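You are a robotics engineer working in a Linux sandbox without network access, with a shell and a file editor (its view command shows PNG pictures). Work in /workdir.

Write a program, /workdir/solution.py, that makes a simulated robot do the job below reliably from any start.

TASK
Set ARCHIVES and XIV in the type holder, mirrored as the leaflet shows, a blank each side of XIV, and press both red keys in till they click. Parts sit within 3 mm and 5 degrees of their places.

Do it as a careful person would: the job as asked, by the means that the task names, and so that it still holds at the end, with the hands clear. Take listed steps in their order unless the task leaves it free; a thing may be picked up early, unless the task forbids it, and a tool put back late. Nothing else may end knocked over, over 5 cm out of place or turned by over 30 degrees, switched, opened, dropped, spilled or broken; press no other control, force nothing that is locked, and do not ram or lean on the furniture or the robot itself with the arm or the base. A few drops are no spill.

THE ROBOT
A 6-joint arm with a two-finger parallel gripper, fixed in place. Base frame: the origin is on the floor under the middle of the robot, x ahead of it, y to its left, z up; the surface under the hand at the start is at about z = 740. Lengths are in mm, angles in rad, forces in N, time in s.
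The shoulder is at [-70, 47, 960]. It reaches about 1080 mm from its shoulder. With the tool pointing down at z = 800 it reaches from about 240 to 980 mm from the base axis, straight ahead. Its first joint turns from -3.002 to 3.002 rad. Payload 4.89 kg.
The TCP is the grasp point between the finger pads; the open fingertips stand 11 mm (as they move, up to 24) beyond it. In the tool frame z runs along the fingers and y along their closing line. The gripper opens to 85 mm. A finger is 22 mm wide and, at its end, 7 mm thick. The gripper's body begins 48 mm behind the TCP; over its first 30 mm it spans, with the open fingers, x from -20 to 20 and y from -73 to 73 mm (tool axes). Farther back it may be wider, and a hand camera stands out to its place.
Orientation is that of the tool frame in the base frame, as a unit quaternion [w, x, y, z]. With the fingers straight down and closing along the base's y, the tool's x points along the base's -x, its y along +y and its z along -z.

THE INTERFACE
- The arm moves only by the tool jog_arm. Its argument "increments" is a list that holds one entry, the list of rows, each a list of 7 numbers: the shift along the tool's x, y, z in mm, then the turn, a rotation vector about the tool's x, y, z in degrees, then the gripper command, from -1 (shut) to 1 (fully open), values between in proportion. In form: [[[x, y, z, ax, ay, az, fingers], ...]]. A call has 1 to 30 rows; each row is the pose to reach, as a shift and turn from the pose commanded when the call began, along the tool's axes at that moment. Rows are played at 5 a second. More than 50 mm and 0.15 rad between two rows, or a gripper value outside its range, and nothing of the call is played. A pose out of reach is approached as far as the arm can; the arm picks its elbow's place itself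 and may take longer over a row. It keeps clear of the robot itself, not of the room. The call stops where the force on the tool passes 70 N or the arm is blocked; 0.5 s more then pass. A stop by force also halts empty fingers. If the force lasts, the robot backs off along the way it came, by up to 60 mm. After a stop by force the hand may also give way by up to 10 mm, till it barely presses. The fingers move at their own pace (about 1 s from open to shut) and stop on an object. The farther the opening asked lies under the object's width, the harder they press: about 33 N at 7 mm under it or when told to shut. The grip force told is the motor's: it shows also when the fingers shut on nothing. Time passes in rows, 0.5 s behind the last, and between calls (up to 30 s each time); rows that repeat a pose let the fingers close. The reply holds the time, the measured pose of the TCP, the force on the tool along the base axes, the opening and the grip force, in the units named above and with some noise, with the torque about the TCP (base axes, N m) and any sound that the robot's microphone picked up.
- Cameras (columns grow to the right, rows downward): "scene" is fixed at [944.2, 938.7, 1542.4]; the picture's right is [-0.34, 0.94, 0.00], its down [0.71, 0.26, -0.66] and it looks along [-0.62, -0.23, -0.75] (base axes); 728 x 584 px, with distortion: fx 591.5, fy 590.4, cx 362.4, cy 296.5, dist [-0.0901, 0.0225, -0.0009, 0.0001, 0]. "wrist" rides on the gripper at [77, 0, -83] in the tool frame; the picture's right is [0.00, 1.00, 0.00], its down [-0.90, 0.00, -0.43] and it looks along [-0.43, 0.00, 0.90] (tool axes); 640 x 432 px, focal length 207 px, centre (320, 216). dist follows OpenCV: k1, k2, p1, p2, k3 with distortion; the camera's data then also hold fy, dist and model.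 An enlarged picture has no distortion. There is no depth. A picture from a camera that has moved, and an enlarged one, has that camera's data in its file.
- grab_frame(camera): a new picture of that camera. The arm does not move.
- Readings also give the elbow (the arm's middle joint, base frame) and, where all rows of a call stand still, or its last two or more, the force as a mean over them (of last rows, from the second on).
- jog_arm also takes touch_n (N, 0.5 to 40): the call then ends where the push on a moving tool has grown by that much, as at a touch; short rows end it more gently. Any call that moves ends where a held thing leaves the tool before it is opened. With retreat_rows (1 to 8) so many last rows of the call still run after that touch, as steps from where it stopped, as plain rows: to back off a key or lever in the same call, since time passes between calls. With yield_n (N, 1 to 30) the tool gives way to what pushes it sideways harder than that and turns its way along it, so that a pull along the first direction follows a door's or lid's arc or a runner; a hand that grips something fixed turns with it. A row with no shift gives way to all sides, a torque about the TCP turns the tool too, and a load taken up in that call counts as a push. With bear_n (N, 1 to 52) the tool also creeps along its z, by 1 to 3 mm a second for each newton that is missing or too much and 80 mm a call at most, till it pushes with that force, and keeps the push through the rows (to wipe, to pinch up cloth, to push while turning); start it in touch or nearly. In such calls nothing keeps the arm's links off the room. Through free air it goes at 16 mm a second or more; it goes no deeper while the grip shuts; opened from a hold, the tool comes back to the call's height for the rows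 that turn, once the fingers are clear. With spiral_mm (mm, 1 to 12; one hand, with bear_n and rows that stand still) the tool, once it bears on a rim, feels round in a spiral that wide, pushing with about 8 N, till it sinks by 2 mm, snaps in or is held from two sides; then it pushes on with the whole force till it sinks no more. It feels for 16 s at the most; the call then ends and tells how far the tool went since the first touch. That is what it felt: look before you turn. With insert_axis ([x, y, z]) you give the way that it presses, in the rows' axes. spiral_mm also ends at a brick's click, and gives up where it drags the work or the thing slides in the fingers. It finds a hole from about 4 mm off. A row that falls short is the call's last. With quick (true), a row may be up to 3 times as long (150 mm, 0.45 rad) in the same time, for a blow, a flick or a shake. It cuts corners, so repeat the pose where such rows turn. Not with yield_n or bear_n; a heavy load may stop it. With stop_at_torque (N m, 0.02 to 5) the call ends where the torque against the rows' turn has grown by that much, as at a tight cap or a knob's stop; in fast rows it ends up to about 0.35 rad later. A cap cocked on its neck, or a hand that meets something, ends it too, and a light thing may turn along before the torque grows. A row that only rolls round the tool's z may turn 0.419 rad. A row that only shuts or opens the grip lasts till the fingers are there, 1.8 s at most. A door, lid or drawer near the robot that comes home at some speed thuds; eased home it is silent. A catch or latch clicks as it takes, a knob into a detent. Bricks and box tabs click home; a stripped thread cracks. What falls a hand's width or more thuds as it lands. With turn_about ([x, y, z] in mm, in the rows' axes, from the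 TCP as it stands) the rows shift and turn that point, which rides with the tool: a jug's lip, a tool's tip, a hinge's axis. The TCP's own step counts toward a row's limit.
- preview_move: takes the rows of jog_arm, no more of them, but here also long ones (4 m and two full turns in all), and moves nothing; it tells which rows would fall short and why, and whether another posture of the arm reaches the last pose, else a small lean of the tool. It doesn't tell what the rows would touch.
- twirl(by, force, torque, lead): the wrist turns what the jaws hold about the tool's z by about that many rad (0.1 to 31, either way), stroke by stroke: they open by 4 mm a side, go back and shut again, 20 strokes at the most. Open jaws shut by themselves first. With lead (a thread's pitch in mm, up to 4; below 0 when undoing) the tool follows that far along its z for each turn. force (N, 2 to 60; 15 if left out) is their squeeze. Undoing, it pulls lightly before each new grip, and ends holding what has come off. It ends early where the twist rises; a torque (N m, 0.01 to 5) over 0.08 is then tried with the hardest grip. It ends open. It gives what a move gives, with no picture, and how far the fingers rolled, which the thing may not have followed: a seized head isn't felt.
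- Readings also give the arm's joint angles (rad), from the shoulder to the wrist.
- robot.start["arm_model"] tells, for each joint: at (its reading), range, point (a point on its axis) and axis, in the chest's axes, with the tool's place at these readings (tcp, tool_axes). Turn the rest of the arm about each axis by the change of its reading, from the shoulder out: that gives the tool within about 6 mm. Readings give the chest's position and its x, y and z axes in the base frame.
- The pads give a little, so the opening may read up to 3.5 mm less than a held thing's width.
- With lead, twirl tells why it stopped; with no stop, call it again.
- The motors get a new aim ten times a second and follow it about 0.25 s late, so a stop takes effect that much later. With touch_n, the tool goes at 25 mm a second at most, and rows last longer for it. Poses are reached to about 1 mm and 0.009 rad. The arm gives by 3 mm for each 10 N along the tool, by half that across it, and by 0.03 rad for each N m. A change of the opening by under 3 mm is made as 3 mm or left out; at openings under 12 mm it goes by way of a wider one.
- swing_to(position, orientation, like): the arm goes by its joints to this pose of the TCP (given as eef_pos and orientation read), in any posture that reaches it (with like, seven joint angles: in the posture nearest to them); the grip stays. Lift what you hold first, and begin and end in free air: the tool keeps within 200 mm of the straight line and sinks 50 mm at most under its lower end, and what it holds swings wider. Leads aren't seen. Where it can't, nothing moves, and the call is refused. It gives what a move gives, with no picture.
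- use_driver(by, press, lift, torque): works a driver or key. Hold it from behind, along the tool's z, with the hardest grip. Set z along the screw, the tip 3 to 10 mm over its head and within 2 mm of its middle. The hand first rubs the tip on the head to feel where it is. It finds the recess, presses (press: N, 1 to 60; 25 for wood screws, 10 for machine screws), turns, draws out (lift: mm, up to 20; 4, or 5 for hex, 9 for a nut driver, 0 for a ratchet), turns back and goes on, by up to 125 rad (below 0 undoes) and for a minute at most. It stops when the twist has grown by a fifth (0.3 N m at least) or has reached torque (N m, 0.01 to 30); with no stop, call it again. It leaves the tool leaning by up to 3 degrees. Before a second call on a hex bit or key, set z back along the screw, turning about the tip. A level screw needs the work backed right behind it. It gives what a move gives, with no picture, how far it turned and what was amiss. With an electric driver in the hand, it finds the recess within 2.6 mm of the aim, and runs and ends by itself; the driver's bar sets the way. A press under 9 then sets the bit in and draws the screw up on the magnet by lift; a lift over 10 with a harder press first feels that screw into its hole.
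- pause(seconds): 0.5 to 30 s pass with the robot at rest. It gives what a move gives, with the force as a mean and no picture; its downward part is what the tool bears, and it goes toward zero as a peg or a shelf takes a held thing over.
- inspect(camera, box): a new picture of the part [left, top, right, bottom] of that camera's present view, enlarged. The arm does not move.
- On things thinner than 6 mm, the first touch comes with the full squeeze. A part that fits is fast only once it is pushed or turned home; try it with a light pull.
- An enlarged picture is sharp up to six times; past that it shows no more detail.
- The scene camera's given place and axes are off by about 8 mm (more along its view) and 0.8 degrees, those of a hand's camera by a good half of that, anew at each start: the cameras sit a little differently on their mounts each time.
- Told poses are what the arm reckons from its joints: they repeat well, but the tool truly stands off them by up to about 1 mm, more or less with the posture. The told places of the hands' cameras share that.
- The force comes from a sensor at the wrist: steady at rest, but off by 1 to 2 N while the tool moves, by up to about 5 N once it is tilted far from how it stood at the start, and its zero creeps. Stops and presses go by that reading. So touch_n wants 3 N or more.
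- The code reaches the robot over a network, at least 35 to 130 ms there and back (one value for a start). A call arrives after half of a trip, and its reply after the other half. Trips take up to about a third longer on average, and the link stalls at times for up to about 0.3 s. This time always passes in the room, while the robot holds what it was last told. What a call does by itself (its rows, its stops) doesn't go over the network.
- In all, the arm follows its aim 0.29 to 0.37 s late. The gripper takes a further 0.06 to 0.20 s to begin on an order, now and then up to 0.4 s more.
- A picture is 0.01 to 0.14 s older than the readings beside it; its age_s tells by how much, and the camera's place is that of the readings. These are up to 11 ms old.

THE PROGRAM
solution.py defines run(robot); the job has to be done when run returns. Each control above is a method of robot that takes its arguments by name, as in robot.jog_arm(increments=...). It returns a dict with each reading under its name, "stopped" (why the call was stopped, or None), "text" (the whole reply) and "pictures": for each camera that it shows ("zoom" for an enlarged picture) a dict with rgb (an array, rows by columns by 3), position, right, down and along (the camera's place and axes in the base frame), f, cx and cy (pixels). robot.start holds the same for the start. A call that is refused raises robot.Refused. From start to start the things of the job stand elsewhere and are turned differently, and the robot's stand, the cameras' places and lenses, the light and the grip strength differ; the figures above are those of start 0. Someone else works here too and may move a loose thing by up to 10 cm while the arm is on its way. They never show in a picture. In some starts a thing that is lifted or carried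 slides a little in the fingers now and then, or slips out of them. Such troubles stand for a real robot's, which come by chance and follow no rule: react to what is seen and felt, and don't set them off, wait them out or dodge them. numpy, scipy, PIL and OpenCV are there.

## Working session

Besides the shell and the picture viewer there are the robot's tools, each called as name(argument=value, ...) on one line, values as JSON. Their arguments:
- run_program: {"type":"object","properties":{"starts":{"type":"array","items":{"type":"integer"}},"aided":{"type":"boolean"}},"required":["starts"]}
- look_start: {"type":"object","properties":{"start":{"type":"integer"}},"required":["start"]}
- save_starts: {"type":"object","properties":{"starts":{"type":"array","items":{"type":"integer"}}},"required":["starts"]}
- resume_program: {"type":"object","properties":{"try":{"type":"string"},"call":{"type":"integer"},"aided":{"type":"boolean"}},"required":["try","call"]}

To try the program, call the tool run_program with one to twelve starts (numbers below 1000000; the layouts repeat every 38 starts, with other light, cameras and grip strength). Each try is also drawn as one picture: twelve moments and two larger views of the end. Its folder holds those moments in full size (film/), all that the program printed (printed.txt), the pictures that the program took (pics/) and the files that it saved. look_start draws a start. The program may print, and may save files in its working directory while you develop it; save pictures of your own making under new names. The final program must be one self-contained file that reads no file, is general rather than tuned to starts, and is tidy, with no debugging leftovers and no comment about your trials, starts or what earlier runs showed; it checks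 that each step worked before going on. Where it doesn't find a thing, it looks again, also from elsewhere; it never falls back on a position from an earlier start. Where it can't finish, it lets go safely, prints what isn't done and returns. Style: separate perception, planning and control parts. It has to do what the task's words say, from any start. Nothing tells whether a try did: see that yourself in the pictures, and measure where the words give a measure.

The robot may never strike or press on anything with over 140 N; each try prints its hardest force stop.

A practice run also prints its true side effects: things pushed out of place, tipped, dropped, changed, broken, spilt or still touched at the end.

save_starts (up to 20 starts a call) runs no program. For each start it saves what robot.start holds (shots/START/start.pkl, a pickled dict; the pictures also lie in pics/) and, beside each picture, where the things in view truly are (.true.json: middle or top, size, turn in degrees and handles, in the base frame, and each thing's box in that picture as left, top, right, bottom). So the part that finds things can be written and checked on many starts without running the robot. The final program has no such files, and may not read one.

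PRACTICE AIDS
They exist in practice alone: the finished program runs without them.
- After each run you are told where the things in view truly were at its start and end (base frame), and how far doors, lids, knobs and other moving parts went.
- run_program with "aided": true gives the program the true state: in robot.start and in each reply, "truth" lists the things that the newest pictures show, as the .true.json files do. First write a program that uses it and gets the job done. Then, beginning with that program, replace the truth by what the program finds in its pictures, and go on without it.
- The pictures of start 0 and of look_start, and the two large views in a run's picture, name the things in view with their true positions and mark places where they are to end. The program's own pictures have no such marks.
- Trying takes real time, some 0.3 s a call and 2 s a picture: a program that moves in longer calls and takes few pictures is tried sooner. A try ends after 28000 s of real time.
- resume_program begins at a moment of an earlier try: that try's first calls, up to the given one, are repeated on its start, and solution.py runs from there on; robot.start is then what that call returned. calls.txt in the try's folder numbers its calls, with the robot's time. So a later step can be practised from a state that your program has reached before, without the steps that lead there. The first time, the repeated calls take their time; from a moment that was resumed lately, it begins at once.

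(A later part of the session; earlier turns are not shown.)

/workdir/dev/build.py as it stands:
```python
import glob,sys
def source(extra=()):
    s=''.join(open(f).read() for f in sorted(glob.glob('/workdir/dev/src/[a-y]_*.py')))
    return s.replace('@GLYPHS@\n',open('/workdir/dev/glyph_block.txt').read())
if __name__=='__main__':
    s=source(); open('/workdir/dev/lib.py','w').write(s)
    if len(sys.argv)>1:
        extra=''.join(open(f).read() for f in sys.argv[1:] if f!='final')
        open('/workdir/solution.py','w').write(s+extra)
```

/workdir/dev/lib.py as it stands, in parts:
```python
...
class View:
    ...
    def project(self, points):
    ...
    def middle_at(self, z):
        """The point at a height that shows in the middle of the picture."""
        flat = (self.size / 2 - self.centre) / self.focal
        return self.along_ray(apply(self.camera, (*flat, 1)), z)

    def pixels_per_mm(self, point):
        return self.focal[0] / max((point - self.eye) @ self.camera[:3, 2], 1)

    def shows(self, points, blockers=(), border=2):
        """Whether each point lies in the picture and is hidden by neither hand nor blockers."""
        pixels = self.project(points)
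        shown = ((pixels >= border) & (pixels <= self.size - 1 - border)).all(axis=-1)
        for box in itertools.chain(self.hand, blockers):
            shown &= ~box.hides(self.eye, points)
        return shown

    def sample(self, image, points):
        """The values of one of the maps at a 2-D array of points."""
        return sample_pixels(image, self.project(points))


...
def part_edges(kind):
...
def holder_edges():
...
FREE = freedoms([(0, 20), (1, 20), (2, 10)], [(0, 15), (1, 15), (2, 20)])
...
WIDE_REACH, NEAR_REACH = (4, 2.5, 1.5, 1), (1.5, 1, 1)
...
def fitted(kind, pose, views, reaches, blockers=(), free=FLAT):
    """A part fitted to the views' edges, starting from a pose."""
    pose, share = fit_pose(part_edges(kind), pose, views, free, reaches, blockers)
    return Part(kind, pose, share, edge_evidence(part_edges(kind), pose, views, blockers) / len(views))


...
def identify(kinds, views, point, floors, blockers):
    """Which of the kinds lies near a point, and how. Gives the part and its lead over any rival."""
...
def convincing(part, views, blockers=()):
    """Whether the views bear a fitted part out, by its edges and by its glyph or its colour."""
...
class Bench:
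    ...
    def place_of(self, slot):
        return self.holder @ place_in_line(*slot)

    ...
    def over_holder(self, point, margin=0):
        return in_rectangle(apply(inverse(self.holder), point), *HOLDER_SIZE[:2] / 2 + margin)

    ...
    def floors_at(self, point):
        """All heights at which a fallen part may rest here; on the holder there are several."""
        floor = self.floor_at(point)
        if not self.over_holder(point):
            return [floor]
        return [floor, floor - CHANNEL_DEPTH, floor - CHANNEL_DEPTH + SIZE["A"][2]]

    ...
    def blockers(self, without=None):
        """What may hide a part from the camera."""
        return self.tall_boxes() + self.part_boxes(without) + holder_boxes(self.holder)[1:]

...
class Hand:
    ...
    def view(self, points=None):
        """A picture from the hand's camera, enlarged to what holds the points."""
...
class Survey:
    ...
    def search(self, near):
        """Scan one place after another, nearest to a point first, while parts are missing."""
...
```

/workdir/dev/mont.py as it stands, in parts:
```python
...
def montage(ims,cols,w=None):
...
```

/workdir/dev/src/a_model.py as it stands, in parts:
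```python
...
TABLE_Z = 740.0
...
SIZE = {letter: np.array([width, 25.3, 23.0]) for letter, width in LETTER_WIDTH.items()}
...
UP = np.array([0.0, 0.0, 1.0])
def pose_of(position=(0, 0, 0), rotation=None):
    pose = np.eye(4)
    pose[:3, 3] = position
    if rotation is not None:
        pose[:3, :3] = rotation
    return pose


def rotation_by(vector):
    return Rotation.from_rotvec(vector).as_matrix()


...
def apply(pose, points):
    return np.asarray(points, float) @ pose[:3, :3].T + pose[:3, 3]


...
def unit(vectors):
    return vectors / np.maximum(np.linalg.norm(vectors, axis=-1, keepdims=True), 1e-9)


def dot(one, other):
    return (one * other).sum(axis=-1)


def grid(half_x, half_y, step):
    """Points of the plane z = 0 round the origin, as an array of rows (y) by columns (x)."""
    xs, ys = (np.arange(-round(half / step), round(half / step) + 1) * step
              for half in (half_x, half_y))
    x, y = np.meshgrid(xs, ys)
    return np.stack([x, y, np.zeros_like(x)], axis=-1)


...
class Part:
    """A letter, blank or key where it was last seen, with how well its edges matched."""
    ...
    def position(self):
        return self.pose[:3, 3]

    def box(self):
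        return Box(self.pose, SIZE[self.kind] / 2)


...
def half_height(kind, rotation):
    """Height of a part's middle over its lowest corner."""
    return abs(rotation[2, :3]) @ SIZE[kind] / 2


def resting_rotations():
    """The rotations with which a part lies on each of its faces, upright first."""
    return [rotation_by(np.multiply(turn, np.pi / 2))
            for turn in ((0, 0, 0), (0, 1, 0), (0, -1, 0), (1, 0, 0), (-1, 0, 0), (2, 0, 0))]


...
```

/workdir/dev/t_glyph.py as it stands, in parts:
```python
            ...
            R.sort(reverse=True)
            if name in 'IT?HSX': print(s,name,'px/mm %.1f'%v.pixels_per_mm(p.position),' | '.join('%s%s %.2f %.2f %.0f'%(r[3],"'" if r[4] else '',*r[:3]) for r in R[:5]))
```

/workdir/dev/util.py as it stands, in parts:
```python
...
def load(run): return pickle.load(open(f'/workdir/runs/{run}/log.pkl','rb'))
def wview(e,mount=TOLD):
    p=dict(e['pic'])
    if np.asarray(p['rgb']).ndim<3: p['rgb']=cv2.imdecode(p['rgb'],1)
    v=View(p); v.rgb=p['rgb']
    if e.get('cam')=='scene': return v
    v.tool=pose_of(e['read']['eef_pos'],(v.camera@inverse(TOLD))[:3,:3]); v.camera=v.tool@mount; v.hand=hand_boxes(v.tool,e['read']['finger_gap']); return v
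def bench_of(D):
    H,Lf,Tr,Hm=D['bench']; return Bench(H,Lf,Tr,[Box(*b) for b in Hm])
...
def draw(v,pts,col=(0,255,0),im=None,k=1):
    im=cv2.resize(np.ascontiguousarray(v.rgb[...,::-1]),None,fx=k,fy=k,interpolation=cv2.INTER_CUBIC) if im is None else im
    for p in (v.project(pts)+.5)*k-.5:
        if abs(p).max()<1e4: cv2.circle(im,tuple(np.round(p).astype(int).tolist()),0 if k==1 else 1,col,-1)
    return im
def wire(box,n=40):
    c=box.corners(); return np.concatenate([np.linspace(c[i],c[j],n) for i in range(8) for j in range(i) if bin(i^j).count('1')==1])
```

```bash
cd /workdir/dev; cat src/i_job.py x_trace.py x_drop.py util.py
```

```text
# =================================================================================================
# The job
# =================================================================================================

MOST_STEPS_PER_SLOT, MOST_PRESS_FORCE = 14, 50.0


class Typesetter:
    """Brings the parts into the holder one by one, locks the lines, and checks each step."""

    def __init__(self, hand):
        self.hand, self.survey = hand, Survey(hand)
        self.bench = self.survey.bench
        self.locked = set()
        self.steps = Counter()

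    def work(self):
        self.prepare()
        for _ in range(3):
            self.fill(TYPE_SLOTS)
            misplaced = self.survey.proofread(self.bench.seated)
            if not misplaced:
                break
            for slot in misplaced:
                self.bench.unseat(slot)
            self.survey.scan(self.bench.holder[:3, 3])
        for slot in KEY_SLOTS:
            self.fill([slot])
            self.lock(slot)
        for slot in self.survey.proofread(self.bench.seated):
            del self.bench.seated[slot]

    def prepare(self):
        for last in (False, False, True):
            try:
                self.survey.find_bench()
                break
            except Trouble:
                if last:
                    raise
        for tray in self.bench.trays:
            self.survey.scan(tray[:3, 3])
        self.survey.search(self.bench.holder[:3, 3])

    def fill(self, slots):
        """Fill slots in their order; a line is given up at a slot that cannot be filled."""
        bench = self.bench
        for line, index in slots:
            slot, troubled = (line, index), False
            while ((index == 0 or (line, index - 1) in bench.seated) and slot not in bench.seated
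                   and self.steps[slot] < MOST_STEPS_PER_SLOT):
                self.steps[slot] += 1
                try:
                    if troubled:
                        self.recover()
                    troubled = False
                    self.advance(slot)
                except Trouble as trouble:
                    print(f"Setting the {kind_at(slot)}: {trouble}.")
                    troubled = True
            if troubled:
                self.recover()

    def advance(self, slot):
        """Make one transfer towards filling a slot, unless the right part is seen in it."""
        if self.adopt(slot):
            return
        transfer = plan_step(self.hand.arm, self.bench, slot)
        if transfer is None:
            self.steps[slot] += 3
            self.survey.find_furniture(self.survey.look_round(self.bench.holder[:3, 3]))
            for place in [part.position for part in self.bench.loose() if part.kind == kind_at(slot)]:
                self.survey.scan(place, thorough=True)
            raise Trouble("none is found that can be gripped")
        if not self.approach(transfer):
            return
        self.grip(transfer)
        if transfer.final:
            self.insert(transfer, slot)
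        else:
            self.put_down(transfer)

    def adopt(self, slot):
        for part in self.bench.loose():
            if self.bench.in_place(part, slot):
                self.bench.seated[slot] = part
        return slot in self.bench.seated

    def recover(self):
        """Empty the hand safely, and see anew what lies where the trouble was."""
        hand, survey = self.hand, self.survey
        where = hand.tool[:3, 3]
        if hand.held:
            hand.set_gap(0)
        if hand.held and hand.gap > SIZE["I"][0] / 2:
            if hand.tool[2, 3] < CRUISE_FLOOR + HOVER:
                hand.line(shifted(hand.tool, HOVER * UP), step=10)
            survey.find_holder_again()
            self.put_away()
        else:
            hand.let_go()
            survey.find_holder_again()
        survey.scan(where)
        survey.search(where)

    def approach(self, transfer):
        """Bring the open fingers before a part; tells whether it lies as was planned for."""
        hand, bench, part = self.hand, self.bench, transfer.part
        planned = part.pose
        hand.gap_asked = transfer.width + APPROACH_PLAY
        hand.travel(backed_off(part.pose @ transfer.grasp), bench.obstacles(), hold=2)
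        if not self.survey.confirm(part, [hand.view(cube_corners(part.position, 32))]):
            bench.parts.remove(part)
            raise Trouble("the part is not where it was")
        distance, angle = offset(planned, part.pose)
        return distance < 3 and angle < 0.08

    def grip(self, transfer):
        hand, part = self.hand, transfer.part
        tool = part.pose @ transfer.grasp
        if abs(hand.gap - hand.gap_asked) > 1.5:
            hand.set_gap(hand.gap_asked)
        hand.line(backed_off(tool, 30))
        if hand.feel(tool) > 2.5:
            raise Trouble("the fingers met something")
        hand.set_gap(0)
        if not transfer.fits(hand.gap):
            raise Trouble("the fingers did not get the part")
        self.bench.parts.remove(part)
        # The pads turn the part square and draw it to their middle.
        transfer.grasp = transfer.grasp @ pose_of((inverse(tool) @ hand.tool)[:3, 3] * (1, 0, 1))
        hand.held = transfer
        if not hand.line(shifted(hand.tool, HOVER * UP), step=15):
            raise Trouble("the part did not come up")

    def sight_held_part(self, transfer):
        """Take the part's pose between the fingers anew; gives the view."""
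        hand, kind = self.hand, transfer.part.kind
        expected = hand.tool @ inverse(transfer.grasp)
        view = hand.view(cube_corners(expected[:3, 3] - 10 * UP, 45))
        found = find_in_hand(kind, expected, view, self.bench.blockers())
        if found is None or not transfer.fits(hand.gap):
            raise Trouble("the part is not in the hand as it was")
        transfer.grasp = inverse(found.pose) @ view.tool
        distance, angle = offset(expected, found.pose)
        if (distance > 2 or angle > 0.05) and not has_room(hand.arm, self.bench, transfer):
            raise Trouble("the part has slid too far in the fingers")
        return view

    def put_down(self, transfer):
        """Set the part on its work spot; where its pose in the hand is unsure, feel for the top."""
        hand, bench, part = self.hand, self.bench, transfer.part
        hand.travel(shifted(transfer.target @ transfer.grasp, HOVER * UP), bench.obstacles(), hold=2)
        if transfer.square:
            self.sight_held_part(transfer)
        down, doubt = transfer.target @ transfer.grasp, 2 if transfer.square else 8
        if not hand.line(shifted(down, 30 * UP)):
            raise Trouble("the arm was stopped on its way")
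        hand.feel(shifted(down, -doubt * UP), step=4)
        if hand.tool[2, 3] - down[2, 3] > 2 * doubt:
            bench.clutter.append(Box(transfer.target, SIZE[part.kind] / 2))
            raise Trouble("the part met something on its way down")
        part.pose = shifted(transfer.target, (hand.tool[:3, 3] - down[:3, 3]) * (1, 1, 0))
        bench.parts.append(part)
        hand.let_go()
        if not transfer.square:
            self.survey.scan(part.position)

    def put_away(self):
        """Put the held part down on a free spot, however it lies between the fingers."""
        hand, part = self.hand, self.hand.held.part
        part.pose = hand.tool @ inverse(hand.held.grasp)
        transfer = plan_aside(hand.arm, self.bench, part, hand.held.as_grasps())
        if transfer is None:
            raise Trouble("there is no spot to put the part down")
        hand.held = replace(transfer, square=False)
        self.put_down(hand.held)

    def insert(self, transfer, slot):
        """Lower the part into its channel a little short of its place, and slide it home."""
        hand, survey, bench, part = self.hand, self.survey, self.bench, transfer.part
        home = inverse(bench.holder) @ transfer.target
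        entry = shifted(home, entry_shift(part.kind))
        proud = KEY_TRAVEL if part.kind == "key" else 0.0

        def tool_at(place, *shift):
            return bench.holder @ shifted(place, shift) @ transfer.grasp

        def sight():
            if not survey.sight_holder(self.sight_held_part(transfer)):
                raise Trouble("the holder is not where it was")

        hand.travel(tool_at(entry, 0, 0, HOVER), bench.obstacles(), hold=2)
        sight()
        clicks = hand.clicks
        for aside in (0, 0, 0.7, -0.7, 1.4, -1.4):
            hand.line(tool_at(entry, 0, aside, CHANNEL_DEPTH + 6), step=5, hold=2, touch_n=5)
            sight()
            hand.line(tool_at(entry, 0, aside, CHANNEL_DEPTH + 2), step=2, hold=1, touch_n=6)
            hand.line(tool_at(entry, 0, aside, 0), step=3, hold=1, touch_n=6)
            if hand.tool[2, 3] - tool_at(entry, 0, 0, proud)[2, 3] < 2.5:
                break
        else:
            raise Trouble("the part does not go into the channel")
        if part.kind != "key":
            hand.line(tool_at(home, 0.5, 0, 0.3), step=1.5, hold=1)
        elif hand.clicks > clicks:
            self.locked.add(slot)
        hand.let_go()
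        part.pose = shifted(bench.place_of(slot), (slot not in self.locked) * proud * UP)
        bench.parts.append(part)
        bench.seated[slot] = part
        view = hand.view(cube_corners(part.position, 45))
        if not (survey.sight_holder(view) and survey.sight_seated(slot, view)):
            if survey.proofread([slot]):
                bench.unseat(slot)
                raise Trouble("the part is not seen in its place")

    def lock(self, slot):
        """Press a seated key with the shut fingers till it clicks."""
        hand, survey, bench = self.hand, self.survey, self.bench
        for attempt in range(3):
            if slot in self.locked or slot not in bench.seated:
                return
            try:
                if attempt:
                    survey.find_holder_again()
                hand.gap_asked = 0
                press = plan_press(hand.arm, hand.joints, bench, bench.seated[slot])
                hand.travel(shifted(press, HOVER * UP), bench.obstacles(), hold=4)
                press = inverse(bench.holder) @ press
                if not survey.sight_holder(survey.view_holder()):
                    raise Trouble("the holder is not where it was")
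                press, clicks = bench.holder @ press, hand.clicks
                hand.line(shifted(press, 15 * UP), hold=1)
                hand.feel(shifted(press, -3 * UP), step=3)
                hand.press_down(MOST_PRESS_FORCE, press[2, 3] - KEY_TRAVEL - 2)
                if hand.clicks == clicks:
                    raise Trouble("it did not click")
                self.locked.add(slot)
                bench.seated[slot].pose = bench.place_of(slot)
            except Trouble as trouble:
                print(f"Pressing a key: {trouble}.")

    def stand_clear(self):
        """Empty the hand and lift it well off the holder."""
        hand = self.hand
        if hand.held:
            try:
                self.put_away()
            except Trouble:
                hand.feel(shifted(hand.tool, (TABLE_Z - hand.tool[2, 3]) * UP))
        hand.let_go()
        if self.bench.holder is not None:
            self.survey.look(self.bench.holder[:3, 3], SCAN_DISTANCE)

    def left_undone(self):
        return ([f"{kind_at(slot)} in line {slot[0] + 1}" for slot in TYPE_SLOTS + KEY_SLOTS
                 if slot not in self.bench.seated]
                + [f"click of key {slot[0] + 1}" for slot in KEY_SLOTS if slot not in self.locked])


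def run(robot):
    setter = Typesetter(Hand(robot))
    try:
        setter.work()
    except Trouble as trouble:
        print(f"Stopped: {trouble}.")
    finally:
        setter.stand_clear()
    undone = setter.left_undone()
    print(f"Not done: {', '.join(undone)}." if undone else "Both lines are set and locked.")

# ---- development only ----
import pickle, traceback, time as _time, sys as _sys, io as _io
np.set_printoptions(suppress=True, precision=2, linewidth=200)
class Logged:
    def __init__(self, robot):
        self._r, self.start, self.Refused, self.log, self.tag = robot, robot.start, robot.Refused, [], ''
        self.last = robot.start; self.n = 0; self.truth = None; self.leant = []
    def __getattr__(self, name):
        def call(**kw):
            r = getattr(self._r, name)(**kw); self.n += 1
            if 'eef_pos' in r: self.last = r
            if r.get('truth'): self.truth = r['truth']
            for cam, p in (r.get('pictures') or {}).items():
                p = dict(p); p['rgb'] = cv2.imencode('.png', np.asarray(p['rgb']))[1]
                s = _state.get('setter'); b = s.bench; h = s.hand
                self.log.append(dict(tag=self.tag, n=self.n, cam=cam, pic=p, truth=r.get('truth'), read={k: v for k, v in self.last.items() if k not in ('pictures', 'arm_model', 'truth')},
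                                     holder=b.holder, parts=[(q.kind, q.pose) for q in b.parts], held=h.held and (h.held.part.kind, h.held.grasp)))
                print(f'      #{self.n} pic {len(self.log) - 1}')
            if name == 'jog_arm':
                extra = [l for l in r['text'].splitlines() if not any(l.startswith(k) for k in ('time_s', 'eef_pos', 'orientation', 'force', 'wrist_torque', 'finger_gap', 'grasp_force', 'joint angles', 'elbow', 'chest', 'mean force', 'joints allow'))]
                print(f"      #{self.n} t={r['time_s']:.0f} rows={len(kw['increments'][0])} {({k: v for k, v in kw.items() if k != 'increments'}) or ''} pos={r['eef_pos']} F={r['force']} gap={r['finger_gap']} {(r['stopped'] or '')[:70]} {' | '.join(extra)[:300]}")
                if 'leant' in r['text']: self.leant.append(self.n)
            return r
        return call
def _fmt(x):
    if isinstance(x, Part): return f"{x.kind}@{x.position.round(1)} yaw {np.degrees(yaw_of(x.pose)):.1f} up {x.pose[2,:3].round(2)} sh {x.share:.2f} ev {x.evidence:.0f}"
    if isinstance(x, Transfer):
        lean = lambda T: round(np.degrees(np.arctan2(T[2, 0], -T[2, 2])))
        return f"T[{_fmt(x.part)} w{x.width} lean {lean(x.part.pose @ x.grasp)}>{lean(x.target @ x.grasp)} to {x.target[:3,3].round()} final {x.final} sq {x.square} c{x.cost:.1f}]"
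    if isinstance(x, View): return 'view'
    if isinstance(x, np.ndarray): return str(x[:3, 3].round(1)) if x.shape == (4, 4) else str(x.round(1))
    if isinstance(x, (list, tuple)): return '(' + ','.join(map(_fmt, x[:6])) + ')' if not (x and isinstance(x[0], Box)) else 'boxes'
    if isinstance(x, float): return f'{x:.2f}'
    return str(x)[:40] if isinstance(x, (str, int, bool, type(None), np.bool_)) else ''
_state = {}
def _trace(owner, name, after=None, before=True):
    f = owner[name] if isinstance(owner, dict) else getattr(owner, name)
    def g(*a, **k):
        if before: print(f"{name}({', '.join(filter(None, map(_fmt, a)))})"); _state['robot'].tag = name
        try: r = f(*a, **k)
        except Trouble as e:
            print(f'!! {name}: {e}'); raise
        if after: print(f'   {name} ->', after(r, *a))
        return r
    if isinstance(owner, dict): owner[name] = g
    else: setattr(owner, name, g)
def _rel(pose, ref):
    d = inverse(ref) @ pose
    return f"d={d[:3,3].round(2)} r={np.degrees(Rotation.from_matrix(d[:3,:3]).as_rotvec()).round(1)}"
for _n in ('advance', 'approach', 'grip', 'insert', 'put_down', 'put_away', 'recover', 'lock', 'stand_clear'): _trace(Typesetter, _n)
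for _n in ('search', 'examine', 'find_holder_again'): _trace(Survey, _n)
_trace(Survey, 'proofread', lambda r, *a: r)
_trace(Survey, 'scan', lambda r, s, *a: ' '.join(p.kind for p in s.bench.loose()) + ' missing ' + str(s.bench.missing()))
_trace(Survey, 'find_bench', lambda r, s: f"mount {_rel(s.hand.mount, s.hand.told_mount)} holder {_fmt(s.bench.holder)} {np.degrees(yaw_of(s.bench.holder)):.1f} leaflet {_fmt(s.bench.leaflet)} trays {_fmt(s.bench.trays)} clutter {len(s.bench.clutter)}")
_trace(globals(), 'identify', lambda r, *a: _fmt(r), False)
_trace(globals(), 'calibrate_mount', lambda r, *a: '%.2f' % r[2], False)
_trace(globals(), 'find_again', lambda r, p, *a: f'{p.kind} None' if r is None else f'{p.kind} {_rel(r.pose, p.pose)} sh {r.share:.2f}', False)
_trace(globals(), 'find_in_hand', lambda r, k, pose, *a: None if r is None else f'{_rel(r.pose, pose)} sh {r.share:.2f}', False)
_trace(globals(), 'plan_look', None, False); _trace(globals(), 'plan_way', None, False)
_sh = Survey.sight_holder
def _sight(self, view):
    b = self.bench; old = b.holder; bl = b.part_boxes() + self.hand.held_boxes(view.tool)
    pose, share = fit_pose(holder_edges(), old, [view], LEVEL, WIDE_REACH, bl)
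    r = _sh(self, view)
    print('   holder', r, _rel(b.holder if r else pose, old), 'sh %.2f' % share); return r
Survey.sight_holder = _sight
_line = Hand.line
def _l(self, pose, *a, **k):
    r = _line(self, pose, *a, **k); print('         err(tool)', _rel(self.tool, pose)); return r
Hand.line = _l
_init = Typesetter.__init__
def _i(self, hand): _init(self, hand); _state['setter'] = self
Typesetter.__init__ = _i
def _judge(things):
    things = things['things'] if isinstance(things, dict) else things
    h = [t for t in things if 'holder' in t['name']][0]; H = level_pose((*h['centre'][:2], 758), np.radians(h['yaw'])); out = []
    for slot in TYPE_SLOTS + KEY_SLOTS:
        k = kind_at(slot); P = H @ place_in_line(*slot)
        c = [t for t in things if (f'letter {k.lower()} ' if len(k) == 1 else k) in t['name']]
        if not c: out.append(f'{k}:unseen'); continue
        t = min(c, key=lambda t: np.linalg.norm(np.array(t['centre']) - P[:3, 3])); d = apply(inverse(P), t['centre'])
        a = (t['yaw'] - h['yaw'] + 90) % 360 - 90; a = a - 180 if k in SAME_BOTH_WAYS and a > 90 else a
        bad = np.linalg.norm(d) > 2.5 or abs(a) > 3 or t['tilt'] > 3
        out.append(f'{k}:BAD{d.round(1)},{a:.0f},{t["tilt"]:.0f}' if bad else f'{k}:{d[0]:.1f}')
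    return ' '.join(out)
_run = run
def run(robot):
    robot = _state['robot'] = Logged(robot); t0 = _time.process_time(); out = _sys.stdout; _sys.stdout = f = open('trace.txt', 'w', buffering=1)
    try: _run(robot)
    except Exception: traceback.print_exc(file=f)
    finally:
        s = _state['setter']; b = s.bench
        if robot.truth:
            robot.grab_frame(camera='wrist'); print('JUDGE', _judge(robot.truth))
        print('END CPU', round(_time.process_time() - t0), 'calls', robot.n, 'pics', len(robot.log), 't', robot.last['time_s'], 'leant', robot.leant[:12])
        f.close(); _sys.stdout = out
        print('\n'.join(f'{n}x ' * (n > 1) + l for l, n in Counter(l[:300] for l in open('trace.txt').read().splitlines() if l.startswith(('Setting', 'Pressing', 'Stopped', 'Not done', 'Both', 'JUDGE', 'END', 'Traceback', '  File')) or 'Error' in l).items()))
        pickle.dump(dict(log=robot.log, mount=s.hand.mount, base=s.hand.arm.base, bench=(b.holder, b.leaflet, b.trays, [(c.pose, c.half) for c in b.clutter]), parts=[(p.kind, p.pose) for p in b.parts]), open('log.pkl', 'wb'))

# ---- development only: drop carried parts on purpose, to exercise the recovery ----
_play = Hand.play
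def _p(self, poses, hold=0, **guards):
    rng = _state.setdefault('rng', np.random.default_rng(int(abs(self.robot.start['pictures']['scene']['rgb'].astype(int).sum()))))
    if self.held and self.held.square and len(poses) > 4 and not guards and _state.get('drops', 0) < MAX_DROPS and rng.random() < P_DROP:
        _state['drops'] = _state.get('drops', 0) + 1
        k = len(poses) if rng.random() < 0.25 else int(rng.integers(1, len(poses) + 1))
        _play(self, poses[:k]); self.gap_asked = self.gap + 14; _play(self, [poses[min(k, len(poses) - 1)]]); self.gap_asked = 0
        print('DROP', self.held.part.kind, self.tool[:3, 3], 'in holder frame', apply(inverse(_state['setter'].bench.holder), self.tool[:3, 3]))
        return False
    return _play(self, poses, hold, **guards)
Hand.play = _p
MAX_DROPS, P_DROP = 9, 0.45
_rec = Typesetter.recover
def _r(self):
    _rec(self); r = _state['robot']
    if r.truth:
        r.grab_frame(camera='scene'); b = self.bench; out = []
        for t in r.truth:
            if not any(w in t['name'] for w in ('letter', 'blank', 'key')): continue
            k = t['name'].split()[1].upper() if 'letter' in t['name'] else 'blank' if 'blank' in t['name'] else 'key'
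            d = min([np.linalg.norm(p.position - t['centre']) for p in b.parts if p.kind == k] or [999])
            if d > 3: out.append(f"{k} {t['centre']} tilt {t['tilt']} off {d:.0f}")
        print('TRUTH unexplained:', out, 'missing', b.missing())
Typesetter.recover = _r
import sys,pickle,json,os,time; sys.path.insert(0,'/workdir/dev')
from lib import *
from mont import montage
np.set_printoptions(suppress=True,precision=2,linewidth=180)
TOLD=pose_of(CAMERA_PLACE, rotation_by([0, -CAMERA_PITCH, 0]) @ rotation_by(np.pi / 2 * UP))
def load(run): return pickle.load(open(f'/workdir/runs/{run}/log.pkl','rb'))
def wview(e,mount=TOLD):
    p=dict(e['pic'])
    if np.asarray(p['rgb']).ndim<3: p['rgb']=cv2.imdecode(p['rgb'],1)
    v=View(p); v.rgb=p['rgb']
    if e.get('cam')=='scene': return v
    v.tool=pose_of(e['read']['eef_pos'],(v.camera@inverse(TOLD))[:3,:3]); v.camera=v.tool@mount; v.hand=hand_boxes(v.tool,e['read']['finger_gap']); return v
def bench_of(D):
    H,Lf,Tr,Hm=D['bench']; return Bench(H,Lf,Tr,[Box(*b) for b in Hm])
def truth(s): return json.load(open(f'/workdir/shots/{s%38}/pics/000_scene.true.json'))['things']
def draw(v,pts,col=(0,255,0),im=None,k=1):
    im=cv2.resize(np.ascontiguousarray(v.rgb[...,::-1]),None,fx=k,fy=k,interpolation=cv2.INTER_CUBIC) if im is None else im
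    for p in (v.project(pts)+.5)*k-.5:
        if abs(p).max()<1e4: cv2.circle(im,tuple(np.round(p).astype(int).tolist()),0 if k==1 else 1,col,-1)
    return im
def wire(box,n=40):
    c=box.corners(); return np.concatenate([np.linspace(c[i],c[j],n) for i in range(8) for j in range(i) if bin(i^j).count('1')==1])
```

```bash
cd /workdir/runs; ls; ls 019*/ | head -40; for d in 019*; do echo $d; grep -E "^DROP|^TRUTH|^Not done|^END" $d/trace.txt | cut -c1-220 | uniq | tail -22; done
```

```text
002_start1
003_start0
005_start0
006_start0
007_start0
008_start0
009_start0
010_start1
010_start12
010_start16
010_start18
010_start22
010_start23
010_start24
010_start4
011_start1
011_start12
011_start18
011_start4
012_start1
013_start39
013_start4
014_start22
014_start4
015_start22
015_start4
016_start22
016_start4
017_start0
017_start22
018_start2
018_start3
018_start5
018_start6
018_start7
018_start8
019_start10
019_start12
019_start13
019_start9
019_start10/:
calls.txt
film
film.png
log.pkl
pics
printed.txt
solution.py
trace.txt

019_start12/:
calls.txt
film
film.png
log.pkl
pics
printed.txt
solution.py
trace.txt

019_start13/:
calls.txt
film
film.png
log.pkl
pics
printed.txt
solution.py
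trace.txt

019_start9/:
calls.txt
film
film.png
log.pkl
pics
printed.txt
solution.py
trace.txt
019_start10
TRUTH unexplained: [] missing []
DROP I [468.2 770.3 826.4] in holder frame [52.64 23.99 68.91]
TRUTH unexplained: [] missing []
DROP I [532.6 754.3 858.4] in holder frame [118.75  23.62 101.37]
TRUTH unexplained: [] missing []
DROP I [190.1 813.7 819.5] in holder frame [-228.08    0.21   61.94]
TRUTH unexplained: [] missing []
DROP E [382.9 788.6 825.9] in holder frame [-34.93  21.75  68.3 ]
TRUTH unexplained: ['E [392.0, 784.0, 783.0] tilt 0 off 999'] missing ['E']
DROP blank [440.  724.4 825.7] in holder frame [ 36.12 -27.58  68.38]
TRUTH unexplained: ['I [526.0, 746.0, 753.0] tilt 155 off 5', 'E [392.0, 784.0, 783.0] tilt 0 off 999', 'blank [418.0, 734.0, 763.0] tilt 152 off 92'] missing ['E']
DROP blank [278.1 754.8 824. ] in holder frame [-128.91  -35.48   66.48]
TRUTH unexplained: ['E [392.0, 784.0, 783.0] tilt 0 off 999', 'blank [418.0, 734.0, 763.0] tilt 152 off 87'] missing ['E']
TRUTH unexplained: ['E [392.0, 784.0, 783.0] tilt 0 off 999', 'blank [418.0, 734.0, 763.0] tilt 152 off 88'] missing ['E']
TRUTH unexplained: ['E [392.0, 784.0, 783.0] tilt 0 off 999', 'blank [417.0, 732.0, 762.0] tilt 156 off 90'] missing ['E']
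TRUTH unexplained: ['E [392.0, 784.0, 783.0] tilt 0 off 999', 'blank [417.0, 731.0, 762.0] tilt 158 off 90'] missing ['E']
DROP blank [464.1 720.9 825.5] in holder frame [ 60.46 -24.43  67.55]
TRUTH unexplained: ['E [392.0, 784.0, 783.0] tilt 0 off 999', 'blank [415.0, 732.0, 762.0] tilt 158 off 49'] missing ['E']
TRUTH unexplained: ['E [392.0, 784.0, 783.0] tilt 0 off 999', 'blank [417.0, 731.0, 762.0] tilt 158 off 90'] missing ['E']
TRUTH unexplained: ['E [392.0, 784.0, 783.0] tilt 0 off 999', 'blank [418.0, 731.0, 762.0] tilt 158 off 89'] missing ['E']
Not done: V in line 1, E in line 1, S in line 1, blank in line 2, X in line 2, I in line 2, V in line 2, blank in line 2, key in line 1, key in line 2, click of key 1, click of key 2.
END CPU 959 calls 2778 pics 1682 t 4063.9 leant []
019_start12
DROP H [775.7 359.3 826.6] in holder frame [ 5.37 24.09 68.4 ]
TRUTH unexplained: [] missing []
DROP H [775.2 360.1 825.9] in holder frame [ 5.14 24.36 68.27]
TRUTH unexplained: [] missing []
DROP I [753.  370.4 826.7] in holder frame [-19.74  25.16  68.37]
TRUTH unexplained: [] missing []
TRUTH unexplained: ['I [758.0, 371.0, 764.0] tilt 25 off 3'] missing []
TRUTH unexplained: [] missing []
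TRUTH unexplained: ['I [758.0, 371.0, 764.0] tilt 25 off 3'] missing []
DROP I [746.5 318.5 827.2] in holder frame [ -4.57 -24.89  69.13]
TRUTH unexplained: ['I [755.0, 317.0, 760.0] tilt 0 off 51', 'I [758.0, 371.0, 764.0] tilt 25 off 4'] missing ['I']
TRUTH unexplained: [] missing []
DROP key [565.3 480.8 814.2] in holder frame [-235.02   53.69   56.49]
TRUTH unexplained: ['I [758.0, 371.0, 764.0] tilt 25 off 3'] missing []
DROP key [659.3 364.4 824.4] in holder frame [-103.25  -16.68   66.09]
TRUTH unexplained: [] missing []
DROP key [670.7 351.1 826.1] in holder frame [-87.37 -24.29  67.9 ]
TRUTH unexplained: [] missing []
DROP key [557.8 459.6 838.5] in holder frame [-233.86   31.62   80.85]
TRUTH unexplained: [] missing []
Not done: I in line 1, V in line 1, E in line 1, S in line 1, key in line 1, click of key 1.
END CPU 632 calls 950 pics 475 t 1708.9 leant []
019_start13
DROP H [601.7 674.2 824.6] in holder frame [141.74 197.38  66.76]
TRUTH unexplained: [] missing []
DROP V [232.7 768.5 826.8] in holder frame [ -61.01 -125.29   68.78]
TRUTH unexplained: [] missing []
DROP S [452.1 752.3 824.8] in holder frame [21.69 78.62 66.91]
TRUTH unexplained: [] missing []
DROP S [120.1 767.2 813.1] in holder frame [ -93.68 -232.92   55.  ]
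TRUTH unexplained: [] missing []
DROP S [335.  827.3 825.3] in holder frame [-85.78  -9.75  67.42]
TRUTH unexplained: [] missing []
DROP S [108.5 749.1 823.2] in holder frame [ -80.23 -249.57   65.47]
TRUTH unexplained: [] missing []
DROP S [370.7 827.6 825.9] in holder frame [-75.05  24.18  68.51]
TRUTH unexplained: [] missing []
DROP S [304.  708.8 823.5] in holder frame [ 17.94 -75.57  65.77]
TRUTH unexplained: [] missing []
DROP S [334.4 747.2 821. ] in holder frame [ -9.41 -35.11  62.8 ]
TRUTH unexplained: [] missing []
Not done: S in line 1, key in line 1, click of key 1.
END CPU 123 calls 612 pics 205 t 982.0 leant []
019_start9
DROP R [852.2 283.5 822.9] in holder frame [ -78.   -112.8    65.77]
TRUTH unexplained: [] missing []
DROP C [812.9 179.5 837.7] in holder frame [-189.23 -119.91   80.79]
TRUTH unexplained: [] missing []
DROP E [775.1 191.6 837.7] in holder frame [-194.07  -81.17   80.4 ]
TRUTH unexplained: [] missing []
DROP E [590.2 486.5 851.9] in holder frame [ -4.59 211.03  94.72]
TRUTH unexplained: [] missing []
DROP E [579.5 421.9 815.9] in holder frame [-67.99 193.24  58.54]
TRUTH unexplained: ['E [580.0, 430.0, 798.0] tilt 90 off 55'] missing []
DROP E [627.3 444.  851.3] in holder frame [-27.54 159.14  94.01]
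TRUTH unexplained: [] missing []
DROP E [610.8 352.9 812.9] in holder frame [-117.11  135.72   55.66]
TRUTH unexplained: [] missing []
DROP S [743.9 305.7 824.3] in holder frame [-103.7    -4.82   66.96]
TRUTH unexplained: [] missing []
DROP S [637.6 480.1 808.5] in holder frame [  9.86 165.22  51.2 ]
TRUTH unexplained: [] missing []
END CPU 201 calls 685 pics 221 t 1179.8 leant []
```

```bash
cd /workdir/dev; cat mont.py; cat t_low.py; cat t_stats.py; nproc; free -g | head -2
```

```text
import sys,cv2,numpy as np
def montage(ims,cols,w=None):
    if w: ims=[cv2.resize(i,(w,int(i.shape[0]*w/i.shape[1])),interpolation=cv2.INTER_AREA) for i in ims]
    h=max(i.shape[0] for i in ims); ww=max(i.shape[1] for i in ims)
    rows=(len(ims)+cols-1)//cols
    o=np.zeros((rows*h,cols*ww,3),np.uint8)
    for k,i in enumerate(ims):
        if i.ndim==2: i=cv2.cvtColor(i,cv2.COLOR_GRAY2BGR)
        o[k//cols*h:k//cols*h+i.shape[0],k%cols*ww:k%cols*ww+i.shape[1]]=i
    return o
if __name__=='__main__':
    cv2.imwrite(sys.argv[1],montage([cv2.imread(f) for f in sys.argv[4:]],int(sys.argv[2]),int(sys.argv[3])))
from util import *
import glob,re
ims=[]
for run in sorted(sum([glob.glob(f'/workdir/runs/{a}*') for a in sys.argv[2:]],[])):
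    T=open(run+'/trace.txt').read().splitlines(); D=None
    for l in T:
        m=re.search(r'pic (\d+)',l)
        if m: k=int(m[1])
        m=re.search(r'find_again -> (\S+) (None|d=.* sh (\S+))',l)
        if m and m[1] in('key','blank') and (m[2]=='None' or float(m[3])<float(sys.argv[1])):
            D=D or load(run[14:]); e=D['log'][k]; v=wview(e,D['mount']); parts=[Part(*p) for p in e['parts']]
            if e['tag'] in ('scan','examine'): continue
            c=v.middle_at(760); P=min([p for p in parts if p.kind==m[1]],key=lambda p:np.linalg.norm(p.position-c))
            bl=[p.box() for p in parts if p is not P]+holder_boxes(e['holder'])[1:]
            f=fitted(P.kind,P.pose,[v],WIDE_REACH[1:],bl); mm=match_edges(part_edges(P.kind),f.pose,v,1,bl)
            im=np.ascontiguousarray(v.rgb[...,::-1]); miss=mm.misses(part_edges(P.kind),f.pose)
            for p,ms,w in zip(v.project(apply(f.pose,part_edges(P.kind).points[mm.index])),miss,mm.weights()): cv2.circle(im,tuple(int(round(x)) for x in p),1,(0,0,255) if abs(ms)>.45 else (0,255,0) if w>.2 else (255,0,0),-1)
            c=np.clip(v.project(f.position).astype(int)-130,0,v.size-260); im=im[c[1]:c[1]+260,c[0]:c[0]+260].copy()
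            cv2.putText(im,'%s %d %s %.2f c%.2f'%(run[18:],k,e['tag'][:4],f.share,colour_cover(f,[v],bl)),(2,14),0,.45,(255,255,255),1); ims.append(im)
cv2.imwrite('m.png',montage(ims[:15],5))
import sys,re,glob,numpy as np
for run in sorted(sum([glob.glob(f'/workdir/runs/{a}*') for a in sys.argv[1:]],[])):
    T=open(run+'/trace.txt').read().splitlines(); big=[]; sh=[]; ag=[]; F=[]; ex=0; retry=0; n=0; idn=[]; snap=[]
    for i,l in enumerate(T):
        m=re.search(r'find_in_hand -> d=\[(.*?)\] r=\[(.*?)\] sh (\S+)',l)
        if m:
            d,r=[np.array(x.split(),float) for x in m.groups()[:2]]; sh.append(float(m[3]))
            if abs(d).max()>1.3 or abs(r).max()>2: big.append((i,d.tolist(),r.tolist()))
        m=re.search(r'find_again -> (\S+) d=.* sh (\S+)',l)
        if m: ag.append((float(m[2]),m[1]))
        m=re.search(r'identify -> \((\w+)@.* sh (\S+) ev (\S+),(\S+)\)',l)
        if m: idn.append(f'{m[1]}{m[2]}')
        m=re.search(r'F=\[(.*?)\]',l)
        if m:
            f=np.array(m[1].split(','),float); F.append(np.linalg.norm(f))
            if 'heard' in l: snap.append(f"{l.split('heard:')[1].strip()}@{f[2]:.0f}")
        if l.startswith('insert'): n=0
        if "'touch_n': 5" in l: n+=1; retry+=n>1
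    print(run[14:],'inhand min',min(sh),'again',sorted(ag)[:3],'None',sum('None' in l and 'find_again' in l for l in T),'Fmax %.0f'%max(F),snap,'retries',retry,'ident',' '.join(idn),'slides',big)
2
               total        used        free      shared  buff/cache   available
Mem:               3           0           3           0           0           3
```

```bash
cd /workdir/dev; cat > t_v.py <<'E'
from util import *
run=sys.argv[1]; D=load(run); ims=[]
for k in map(int,sys.argv[2:]):
    e=D['log'][k]; v=wview(e,D['mount']); im=np.ascontiguousarray(v.rgb[...,::-1]); cv2.putText(im,f"{k} {e['tag']}",(2,14),0,.5,(255,255,255),1); ims.append(im)
cv2.imwrite('m.png',montage(ims,2 if len(ims)<5 else 3,None if len(ims)<5 else 520))
E
grep -nE "^proofread|^find_holder_again" -A8 ../runs/019_start10/trace.txt | grep -E "proofread|pic " | tail -14
```

```text
5324-      #2729 pic 1646
5325-      #2730 pic 1647
5328-      #2732 pic 1648
5330-      #2733 pic 1649
5364:proofread()
5367-      #2750 pic 1661
5368-      #2751 pic 1662
5371-      #2753 pic 1663
5373-      #2754 pic 1664
5408:proofread()
5411-      #2771 pic 1676
5412-      #2772 pic 1677
5415-      #2774 pic 1678
5417-      #2775 pic 1679
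```

```bash
cd /workdir/dev; python3 build.py final; python3 t_v.py 019_start10 1661 1663 1676 1678
```

```text
(no output)
```

View /workdir/dev/m.png

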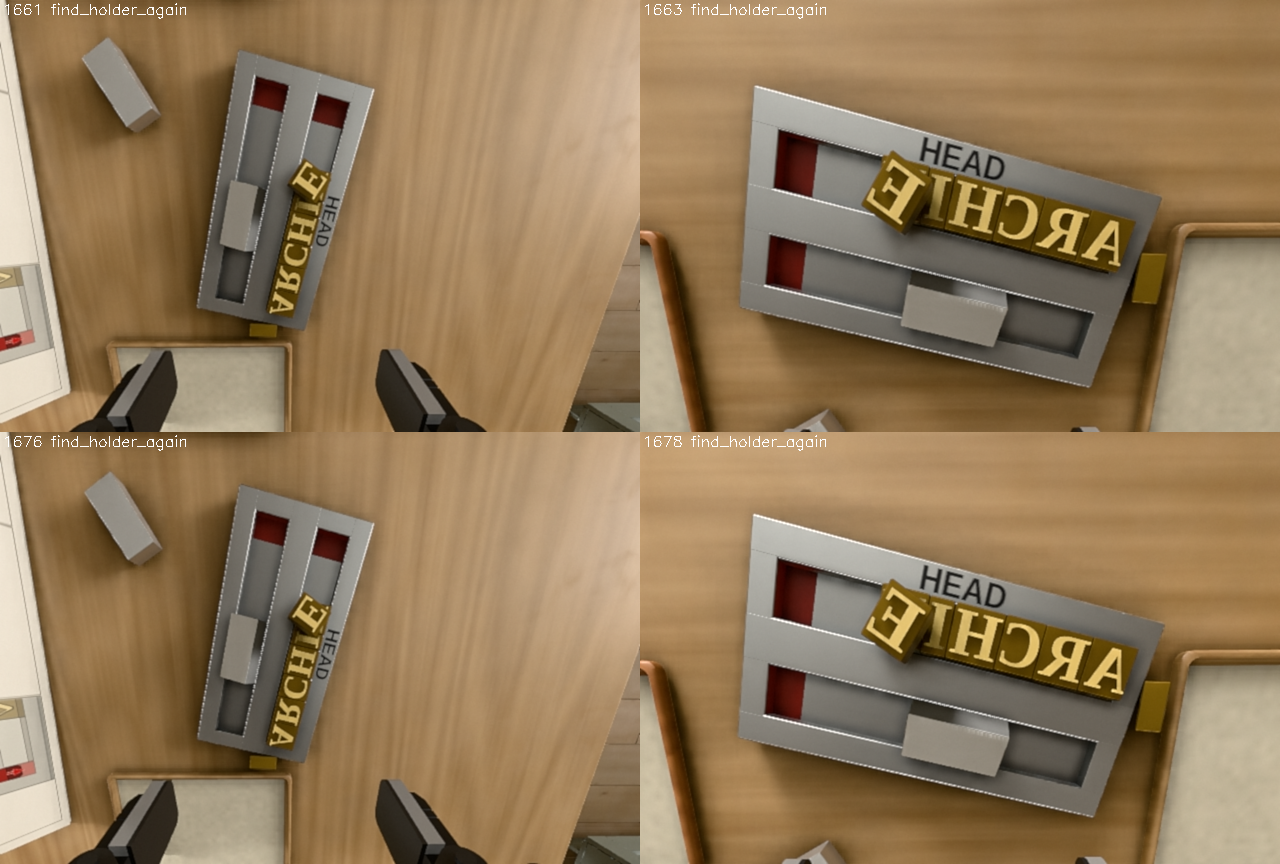

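```bash
cd /workdir/dev; cat > t_ex.py <<'E'
# list the examine episodes of a run: pictures, point, results
import re,sys
def episodes(run):
    T=open(f'/workdir/runs/{run}/trace.txt').read().splitlines(); out=[]; cur=None
    for l in T:
        m=re.match(r'examine\(\[(.*?)\], \((.*)\)\)',l)
        if m: cur=dict(point=[float(x) for x in m[1].split()],kinds=m[2].split(','),pics=[],res=[]); out.append(cur); continue
        if cur is None: continue
        if not l.startswith((' ','!!')): cur=None; continue
        m=re.search(r'pic (\d+)',l)
        if m: cur['pics'].append(int(m[1]))
        if 'identify ->' in l: cur['res'].append(l.split('->')[1].strip())
    return out
if __name__=='__main__':
    import numpy as np
    for run in sys.argv[1:]:
        E=episodes(run); print(run,len(E))
        for e in E:
            if np.hypot(e['point'][0]-418,e['point'][1]-734)<40 or np.hypot(e['point'][0]-392,e['point'][1]-784)<40: print(e['point'],e['kinds'],e['pics'],e['res'][-1:])
E
python3 t_ex.py 019_start10 | cut -c1-230 | head -20; python3 - <<'E'
from util import *
D=load('019_start10'); e=D['log'][1663]; print([ (t['name'],t['centre'],t['yaw'],t['tilt']) for t in e['truth'] if 'blank' in t['name'] or 'letter e' in t['name']]); print([x for x in e['truth'] if 'blank' in x['name']][0])
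E
```

```text
019_start10 68
[('letter e type', [392.0, 784.0, 783.0], -35.0, 0), ('blank spacer', [418.0, 731.0, 762.0], -14.0, 158), ('blank spacer', [320.0, 639.0, 750.0], 30.0, 0)]
{'name': 'blank spacer', 'centre': [418.0, 731.0, 762.0], 'size': [52.0, 25.0, 20.0], 'yaw': -14.0, 'tilt': 158, 'foot_top_z': [748.0, 776.0]}
```

```bash
cd /workdir/dev; cat > n_edge.py <<'E'
from util import *

def edge_field(view, known):
    """The direction of the edge at each pixel, as cosine and sine of twice its angle.

    Edges that run through the known points are left out.
    """
    dx, dy = (cv2.Sobel(view.lab, -1, *order) / 8 for order in ((1, 0), (0, 1)))
    field = np.dstack([dot(dy, dy) - dot(dx, dx), -2 * dot(dx, dy)])
    field /= np.linalg.norm(field, axis=-1, keepdims=True) + 1
    scale = view.pixels_per_mm(view.middle_at(TABLE_Z))
    for pixel in view.project(known[view.shows(known)]):
        cv2.circle(field, np.int32(pixel + 0.5).tolist(), int(1.5 * scale), 0, -1)
    return cv2.GaussianBlur(field, (0, 0), 1.3 * scale)

def edge_response(kind, rotation, places, view, field):
    """How much of a part's outline is there to see, for each of some places of its middle."""
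    edges = part_edges(kind)
    facing = edges.faces @ rotation.T @ unit(view.eye - places.mean(axis=0))
    index = np.flatnonzero((facing.max(axis=1) > 0.05) & ~edges.glyph)[::3]
    points = edges.points[index] @ rotation.T
    middle = places.mean(axis=0) + points
    x, y = unit(view.project(middle + edges.along[index] @ rotation.T) - view.project(middle)).T
    seen = view.sample(field, places[:, None] + points)
    return np.einsum("pnk,kn->p", seen, np.array([x * x - y * y, 2 * x * y])) / len(index)

def find_by_edges(kind, views, cells, floors, known, blockers):
    fields = [edge_field(view, known) for view in views]
    tilts = [rotation_by(tilt) for tilt in ((0, 0, 0), (.4, 0, 0), (-.4, 0, 0), (0, .4, 0), (0, -.4, 0))]
    faces, starts = resting_rotations(), []
    for face, tilt, yaw in itertools.product(faces[:1] + faces[1:5:2], tilts, np.radians(np.arange(0, 180, 10))):
        rotation = rotation_by(yaw * UP) @ tilt @ face
        places = np.concatenate([cells * (1, 1, 0) + (floor + half_height(kind, rotation)) * UP for floor in floors])
        response = sum(edge_response(kind, rotation, places, *pair) for pair in zip(views, fields))
        starts.append((response.max(), pose_of(places[response.argmax()], rotation)))
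    starts = sorted(starts, key=lambda start: -start[0])[:12]
    for s,p in starts[:4]: print('  ',round(s,3),p[:3,3],p[2,:3])
    best = max((fitted(kind, pose, views, WIDE_REACH, blockers, FREE) for _, pose in starts), key=lambda fit: fit.evidence)
    turns = [turn for turn in Rotation.create_group("O").as_matrix() if abs(abs(turn) @ SIZE[kind] - SIZE[kind]).max() < 6]
    return max((fitted(kind, best.pose @ pose_of(rotation=turn), views, WIDE_REACH, blockers, FREE) for turn in turns), key=lambda fit: fit.evidence)

if __name__=='__main__':
    run=sys.argv[1]; D=load(run); ks=list(map(int,sys.argv[3:])); views=[wview(D['log'][k],D['mount']) for k in ks]; e=D['log'][ks[0]]
    b=bench_of(D); b.holder=e['holder']; b.parts=[Part(*p) for p in e['parts']]; ims=[None]*len(views)
    for kind in sys.argv[2].split(','):
      B=replace(b,parts=[p for p in b.parts if not (p.kind==kind and kind!='V' and b.over_holder(p.position,30) and abs(p.position[2]-760)>1.5)])
      known=np.concatenate([apply(b.holder,holder_edges().points)]+[apply(p.pose,part_edges(p.kind).points) for p in B.parts])
      for x in (-75,0,75):
        t=time.time(); cells=apply(b.holder,(grid(42,63,3)+(x,0,0)).reshape(-1,3))
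        f=find_by_edges(kind,views,cells,b.floors_at(b.holder[:3,3]),known,B.blockers())
        print(kind,x,f.position,f.pose[2,:3],'%.2f %.0f'%(f.share,f.evidence),convincing(f,views,B.blockers()),'%.1fs'%(time.time()-t))
        ims=[draw(v,wire(f.box()),(0,255,0) if f.share>.65 else (0,0,255),im) for v,im in zip(views,ims)]
    cv2.imwrite('m.png',montage(ims,2))
E
python3 n_edge.py 019_start10 E,blank,I 1662 1664
```

```text
   0.681 [348.55 752.74 786.52] [0.   0.39 0.92]
   0.656 [364.37 792.11 772.23] [-0.92  0.39  0.  ]
   0.65 [339.1  751.97 764.13] [ 0.    0.92 -0.39]
   0.646 [342.72 754.17 774.13] [ 0.    0.92 -0.39]
E -75 [355.4  752.57 801.58] [-0.04  0.6  -0.8 ] 0.61 19 False 9.4s
   0.746 [405.4  732.65 782.5 ] [0. 0. 1.]
   0.734 [402.49 733.36 770.65] [0. 1. 0.]
   0.687 [405.4  732.65 768.1 ] [-1.  0.  0.]
   0.653 [425.8  727.65 786.52] [0.   0.39 0.92]
E 0 [404.94 730.05 766.7 ] [ 1.   -0.06  0.02] 0.69 22 False 6.6s
   0.572 [473.85 722.07 760.65] [0. 1. 0.]
   0.57 [470.94 722.78 764.13] [ 0.    0.92 -0.39]
   0.554 [468.02 723.49 763.52] [0.   0.39 0.92]
   0.553 [473.85 722.07 763.52] [ 0.   -0.39  0.92]
E 75 [460.37 723.01 762.65] [-0.86 -0.04 -0.51] 0.56 12 False 9.4s
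   0.704 [368.95 747.75 776.97] [-0.92 -0.39  0.  ]
   0.657 [360.21 749.89 779.82] [-0.39  0.92  0.  ]
   0.654 [351.47 752.03 774.1 ] [-1.  0.  0.]
   0.621 [356.58 747.69 760.65] [0. 1. 0.]
blank -75 [356.4  750.52 781.6 ] [ 0.06 -0.99 -0.08] 0.67 26 True 12.5s
   0.751 [416.35 726.88 757.75] [0. 0. 1.]
   0.73 [368.24 744.84 760.65] [0. 1. 0.]
   0.723 [414.86 733.42 799.97] [-0.92  0.39  0.  ]
   0.692 [416.35 726.88 757.75] [0. 0. 1.]
blank 0 [417.93 730.79 761.18] [ 0.01  0.36 -0.93] 0.90 44 True 9.4s
   0.645 [497.76 744.01 779.82] [0.39 0.92 0.  ]
   0.639 [465.11 724.21 774.1 ] [-1.  0.  0.]
   0.616 [470.1 744.6 774.1] [-1.  0.  0.]
   0.586 [438.17 727.71 786.97] [-0.92  0.39  0.  ]
blank 75 [467.13 724.21 787.45] [ 0.08 -1.    0.06] 0.80 17 True 11.3s
   0.776 [336.9  755.6  772.01] [0.39 0.92 0.  ]
   0.701 [362.17 795.74 758.5 ] [-0.92 -0.39  0.  ]
   0.696 [362.17 795.74 754.05] [-1.  0.  0.]
   0.685 [336.9  755.6  772.01] [0.39 0.92 0.  ]
I -75 [336.76 803.4  748.6 ] [ 0.02 -0.04 -1.  ] 0.77 18 True 7.4s
   0.684 [402.49 733.36 772.01] [0.39 0.92 0.  ]
   0.671 [405.4  732.65 777.05] [-1.  0.  0.]
   0.638 [405.4  732.65 777.05] [-1.  0.  0.]
   0.626 [387.68 786.4  764.05] [-1.  0.  0.]
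I 0 [403.72 736.26 784.34] [ 0.94 -0.35 -0.02] 0.79 20 True 5.7s
   0.572 [462.91 727.83 787.13] [ 0.    0.92 -0.39]
   0.563 [462.91 727.83 783.65] [0. 1. 0.]
   0.559 [436.74 721.89 760.65] [0. 1. 0.]
   0.538 [518.87 741.93 772.01] [-0.39  0.92  0.  ]
I 75 [519.28 748.45 769.68] [-0.38  0.1   0.92] 0.46 8 False 7.6s
```

```bash
cd /workdir/dev; cat > n_e2.py <<'E'
from util import *
run='019_start10'; D=load(run); ks=[1662,1664]; views=[wview(D['log'][k],D['mount']) for k in ks]; e=D['log'][ks[0]]
b=bench_of(D); b.holder=e['holder']; b.parts=[Part(*p) for p in e['parts']]
print([(p.kind,p.position.round()) for p in b.parts if b.over_holder(p.position,30)])
for idx in (4,5,6):
    p=b.place_of((0,idx))[:3,3]+23*UP; t=time.time()
    f,lead=identify(['E'],views,p,b.floors_at(p),b.blockers()); print(p,f.position,f.pose[2,:3],f.share,f.evidence,lead,time.time()-t)
E
python3 n_e2.py
```

```text
[('A', array([493., 764., 759.])), ('R', array([470., 770., 759.])), ('C', array([449., 775., 759.])), ('H', array([427., 780., 759.])), ('I', array([409., 784., 759.])), ('V', array([392., 789., 759.])), ('blank', array([495., 776., 755.])), ('I', array([526., 746., 752.]))]
[409.08 784.66 782.5 ] [412.31 785.74 759.5 ] [ 0.  0. -1.] 0.6807122826576233 8.665973336870787 8.81953321041351e-07 2.901716709136963
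[391.99 788.85 782.5 ] [392.47 783.44 782.5 ] [0. 0. 1.] 0.6553922295570374 36.661654720065904 23.7684582738181 2.838771343231201
[370.96 794.   782.5 ] [390.7  785.03 759.5 ] [ 0.  0. -1.] 0.5474807024002075 5.992098819008024 9.060567483665238e-05 2.8946518898010254
```

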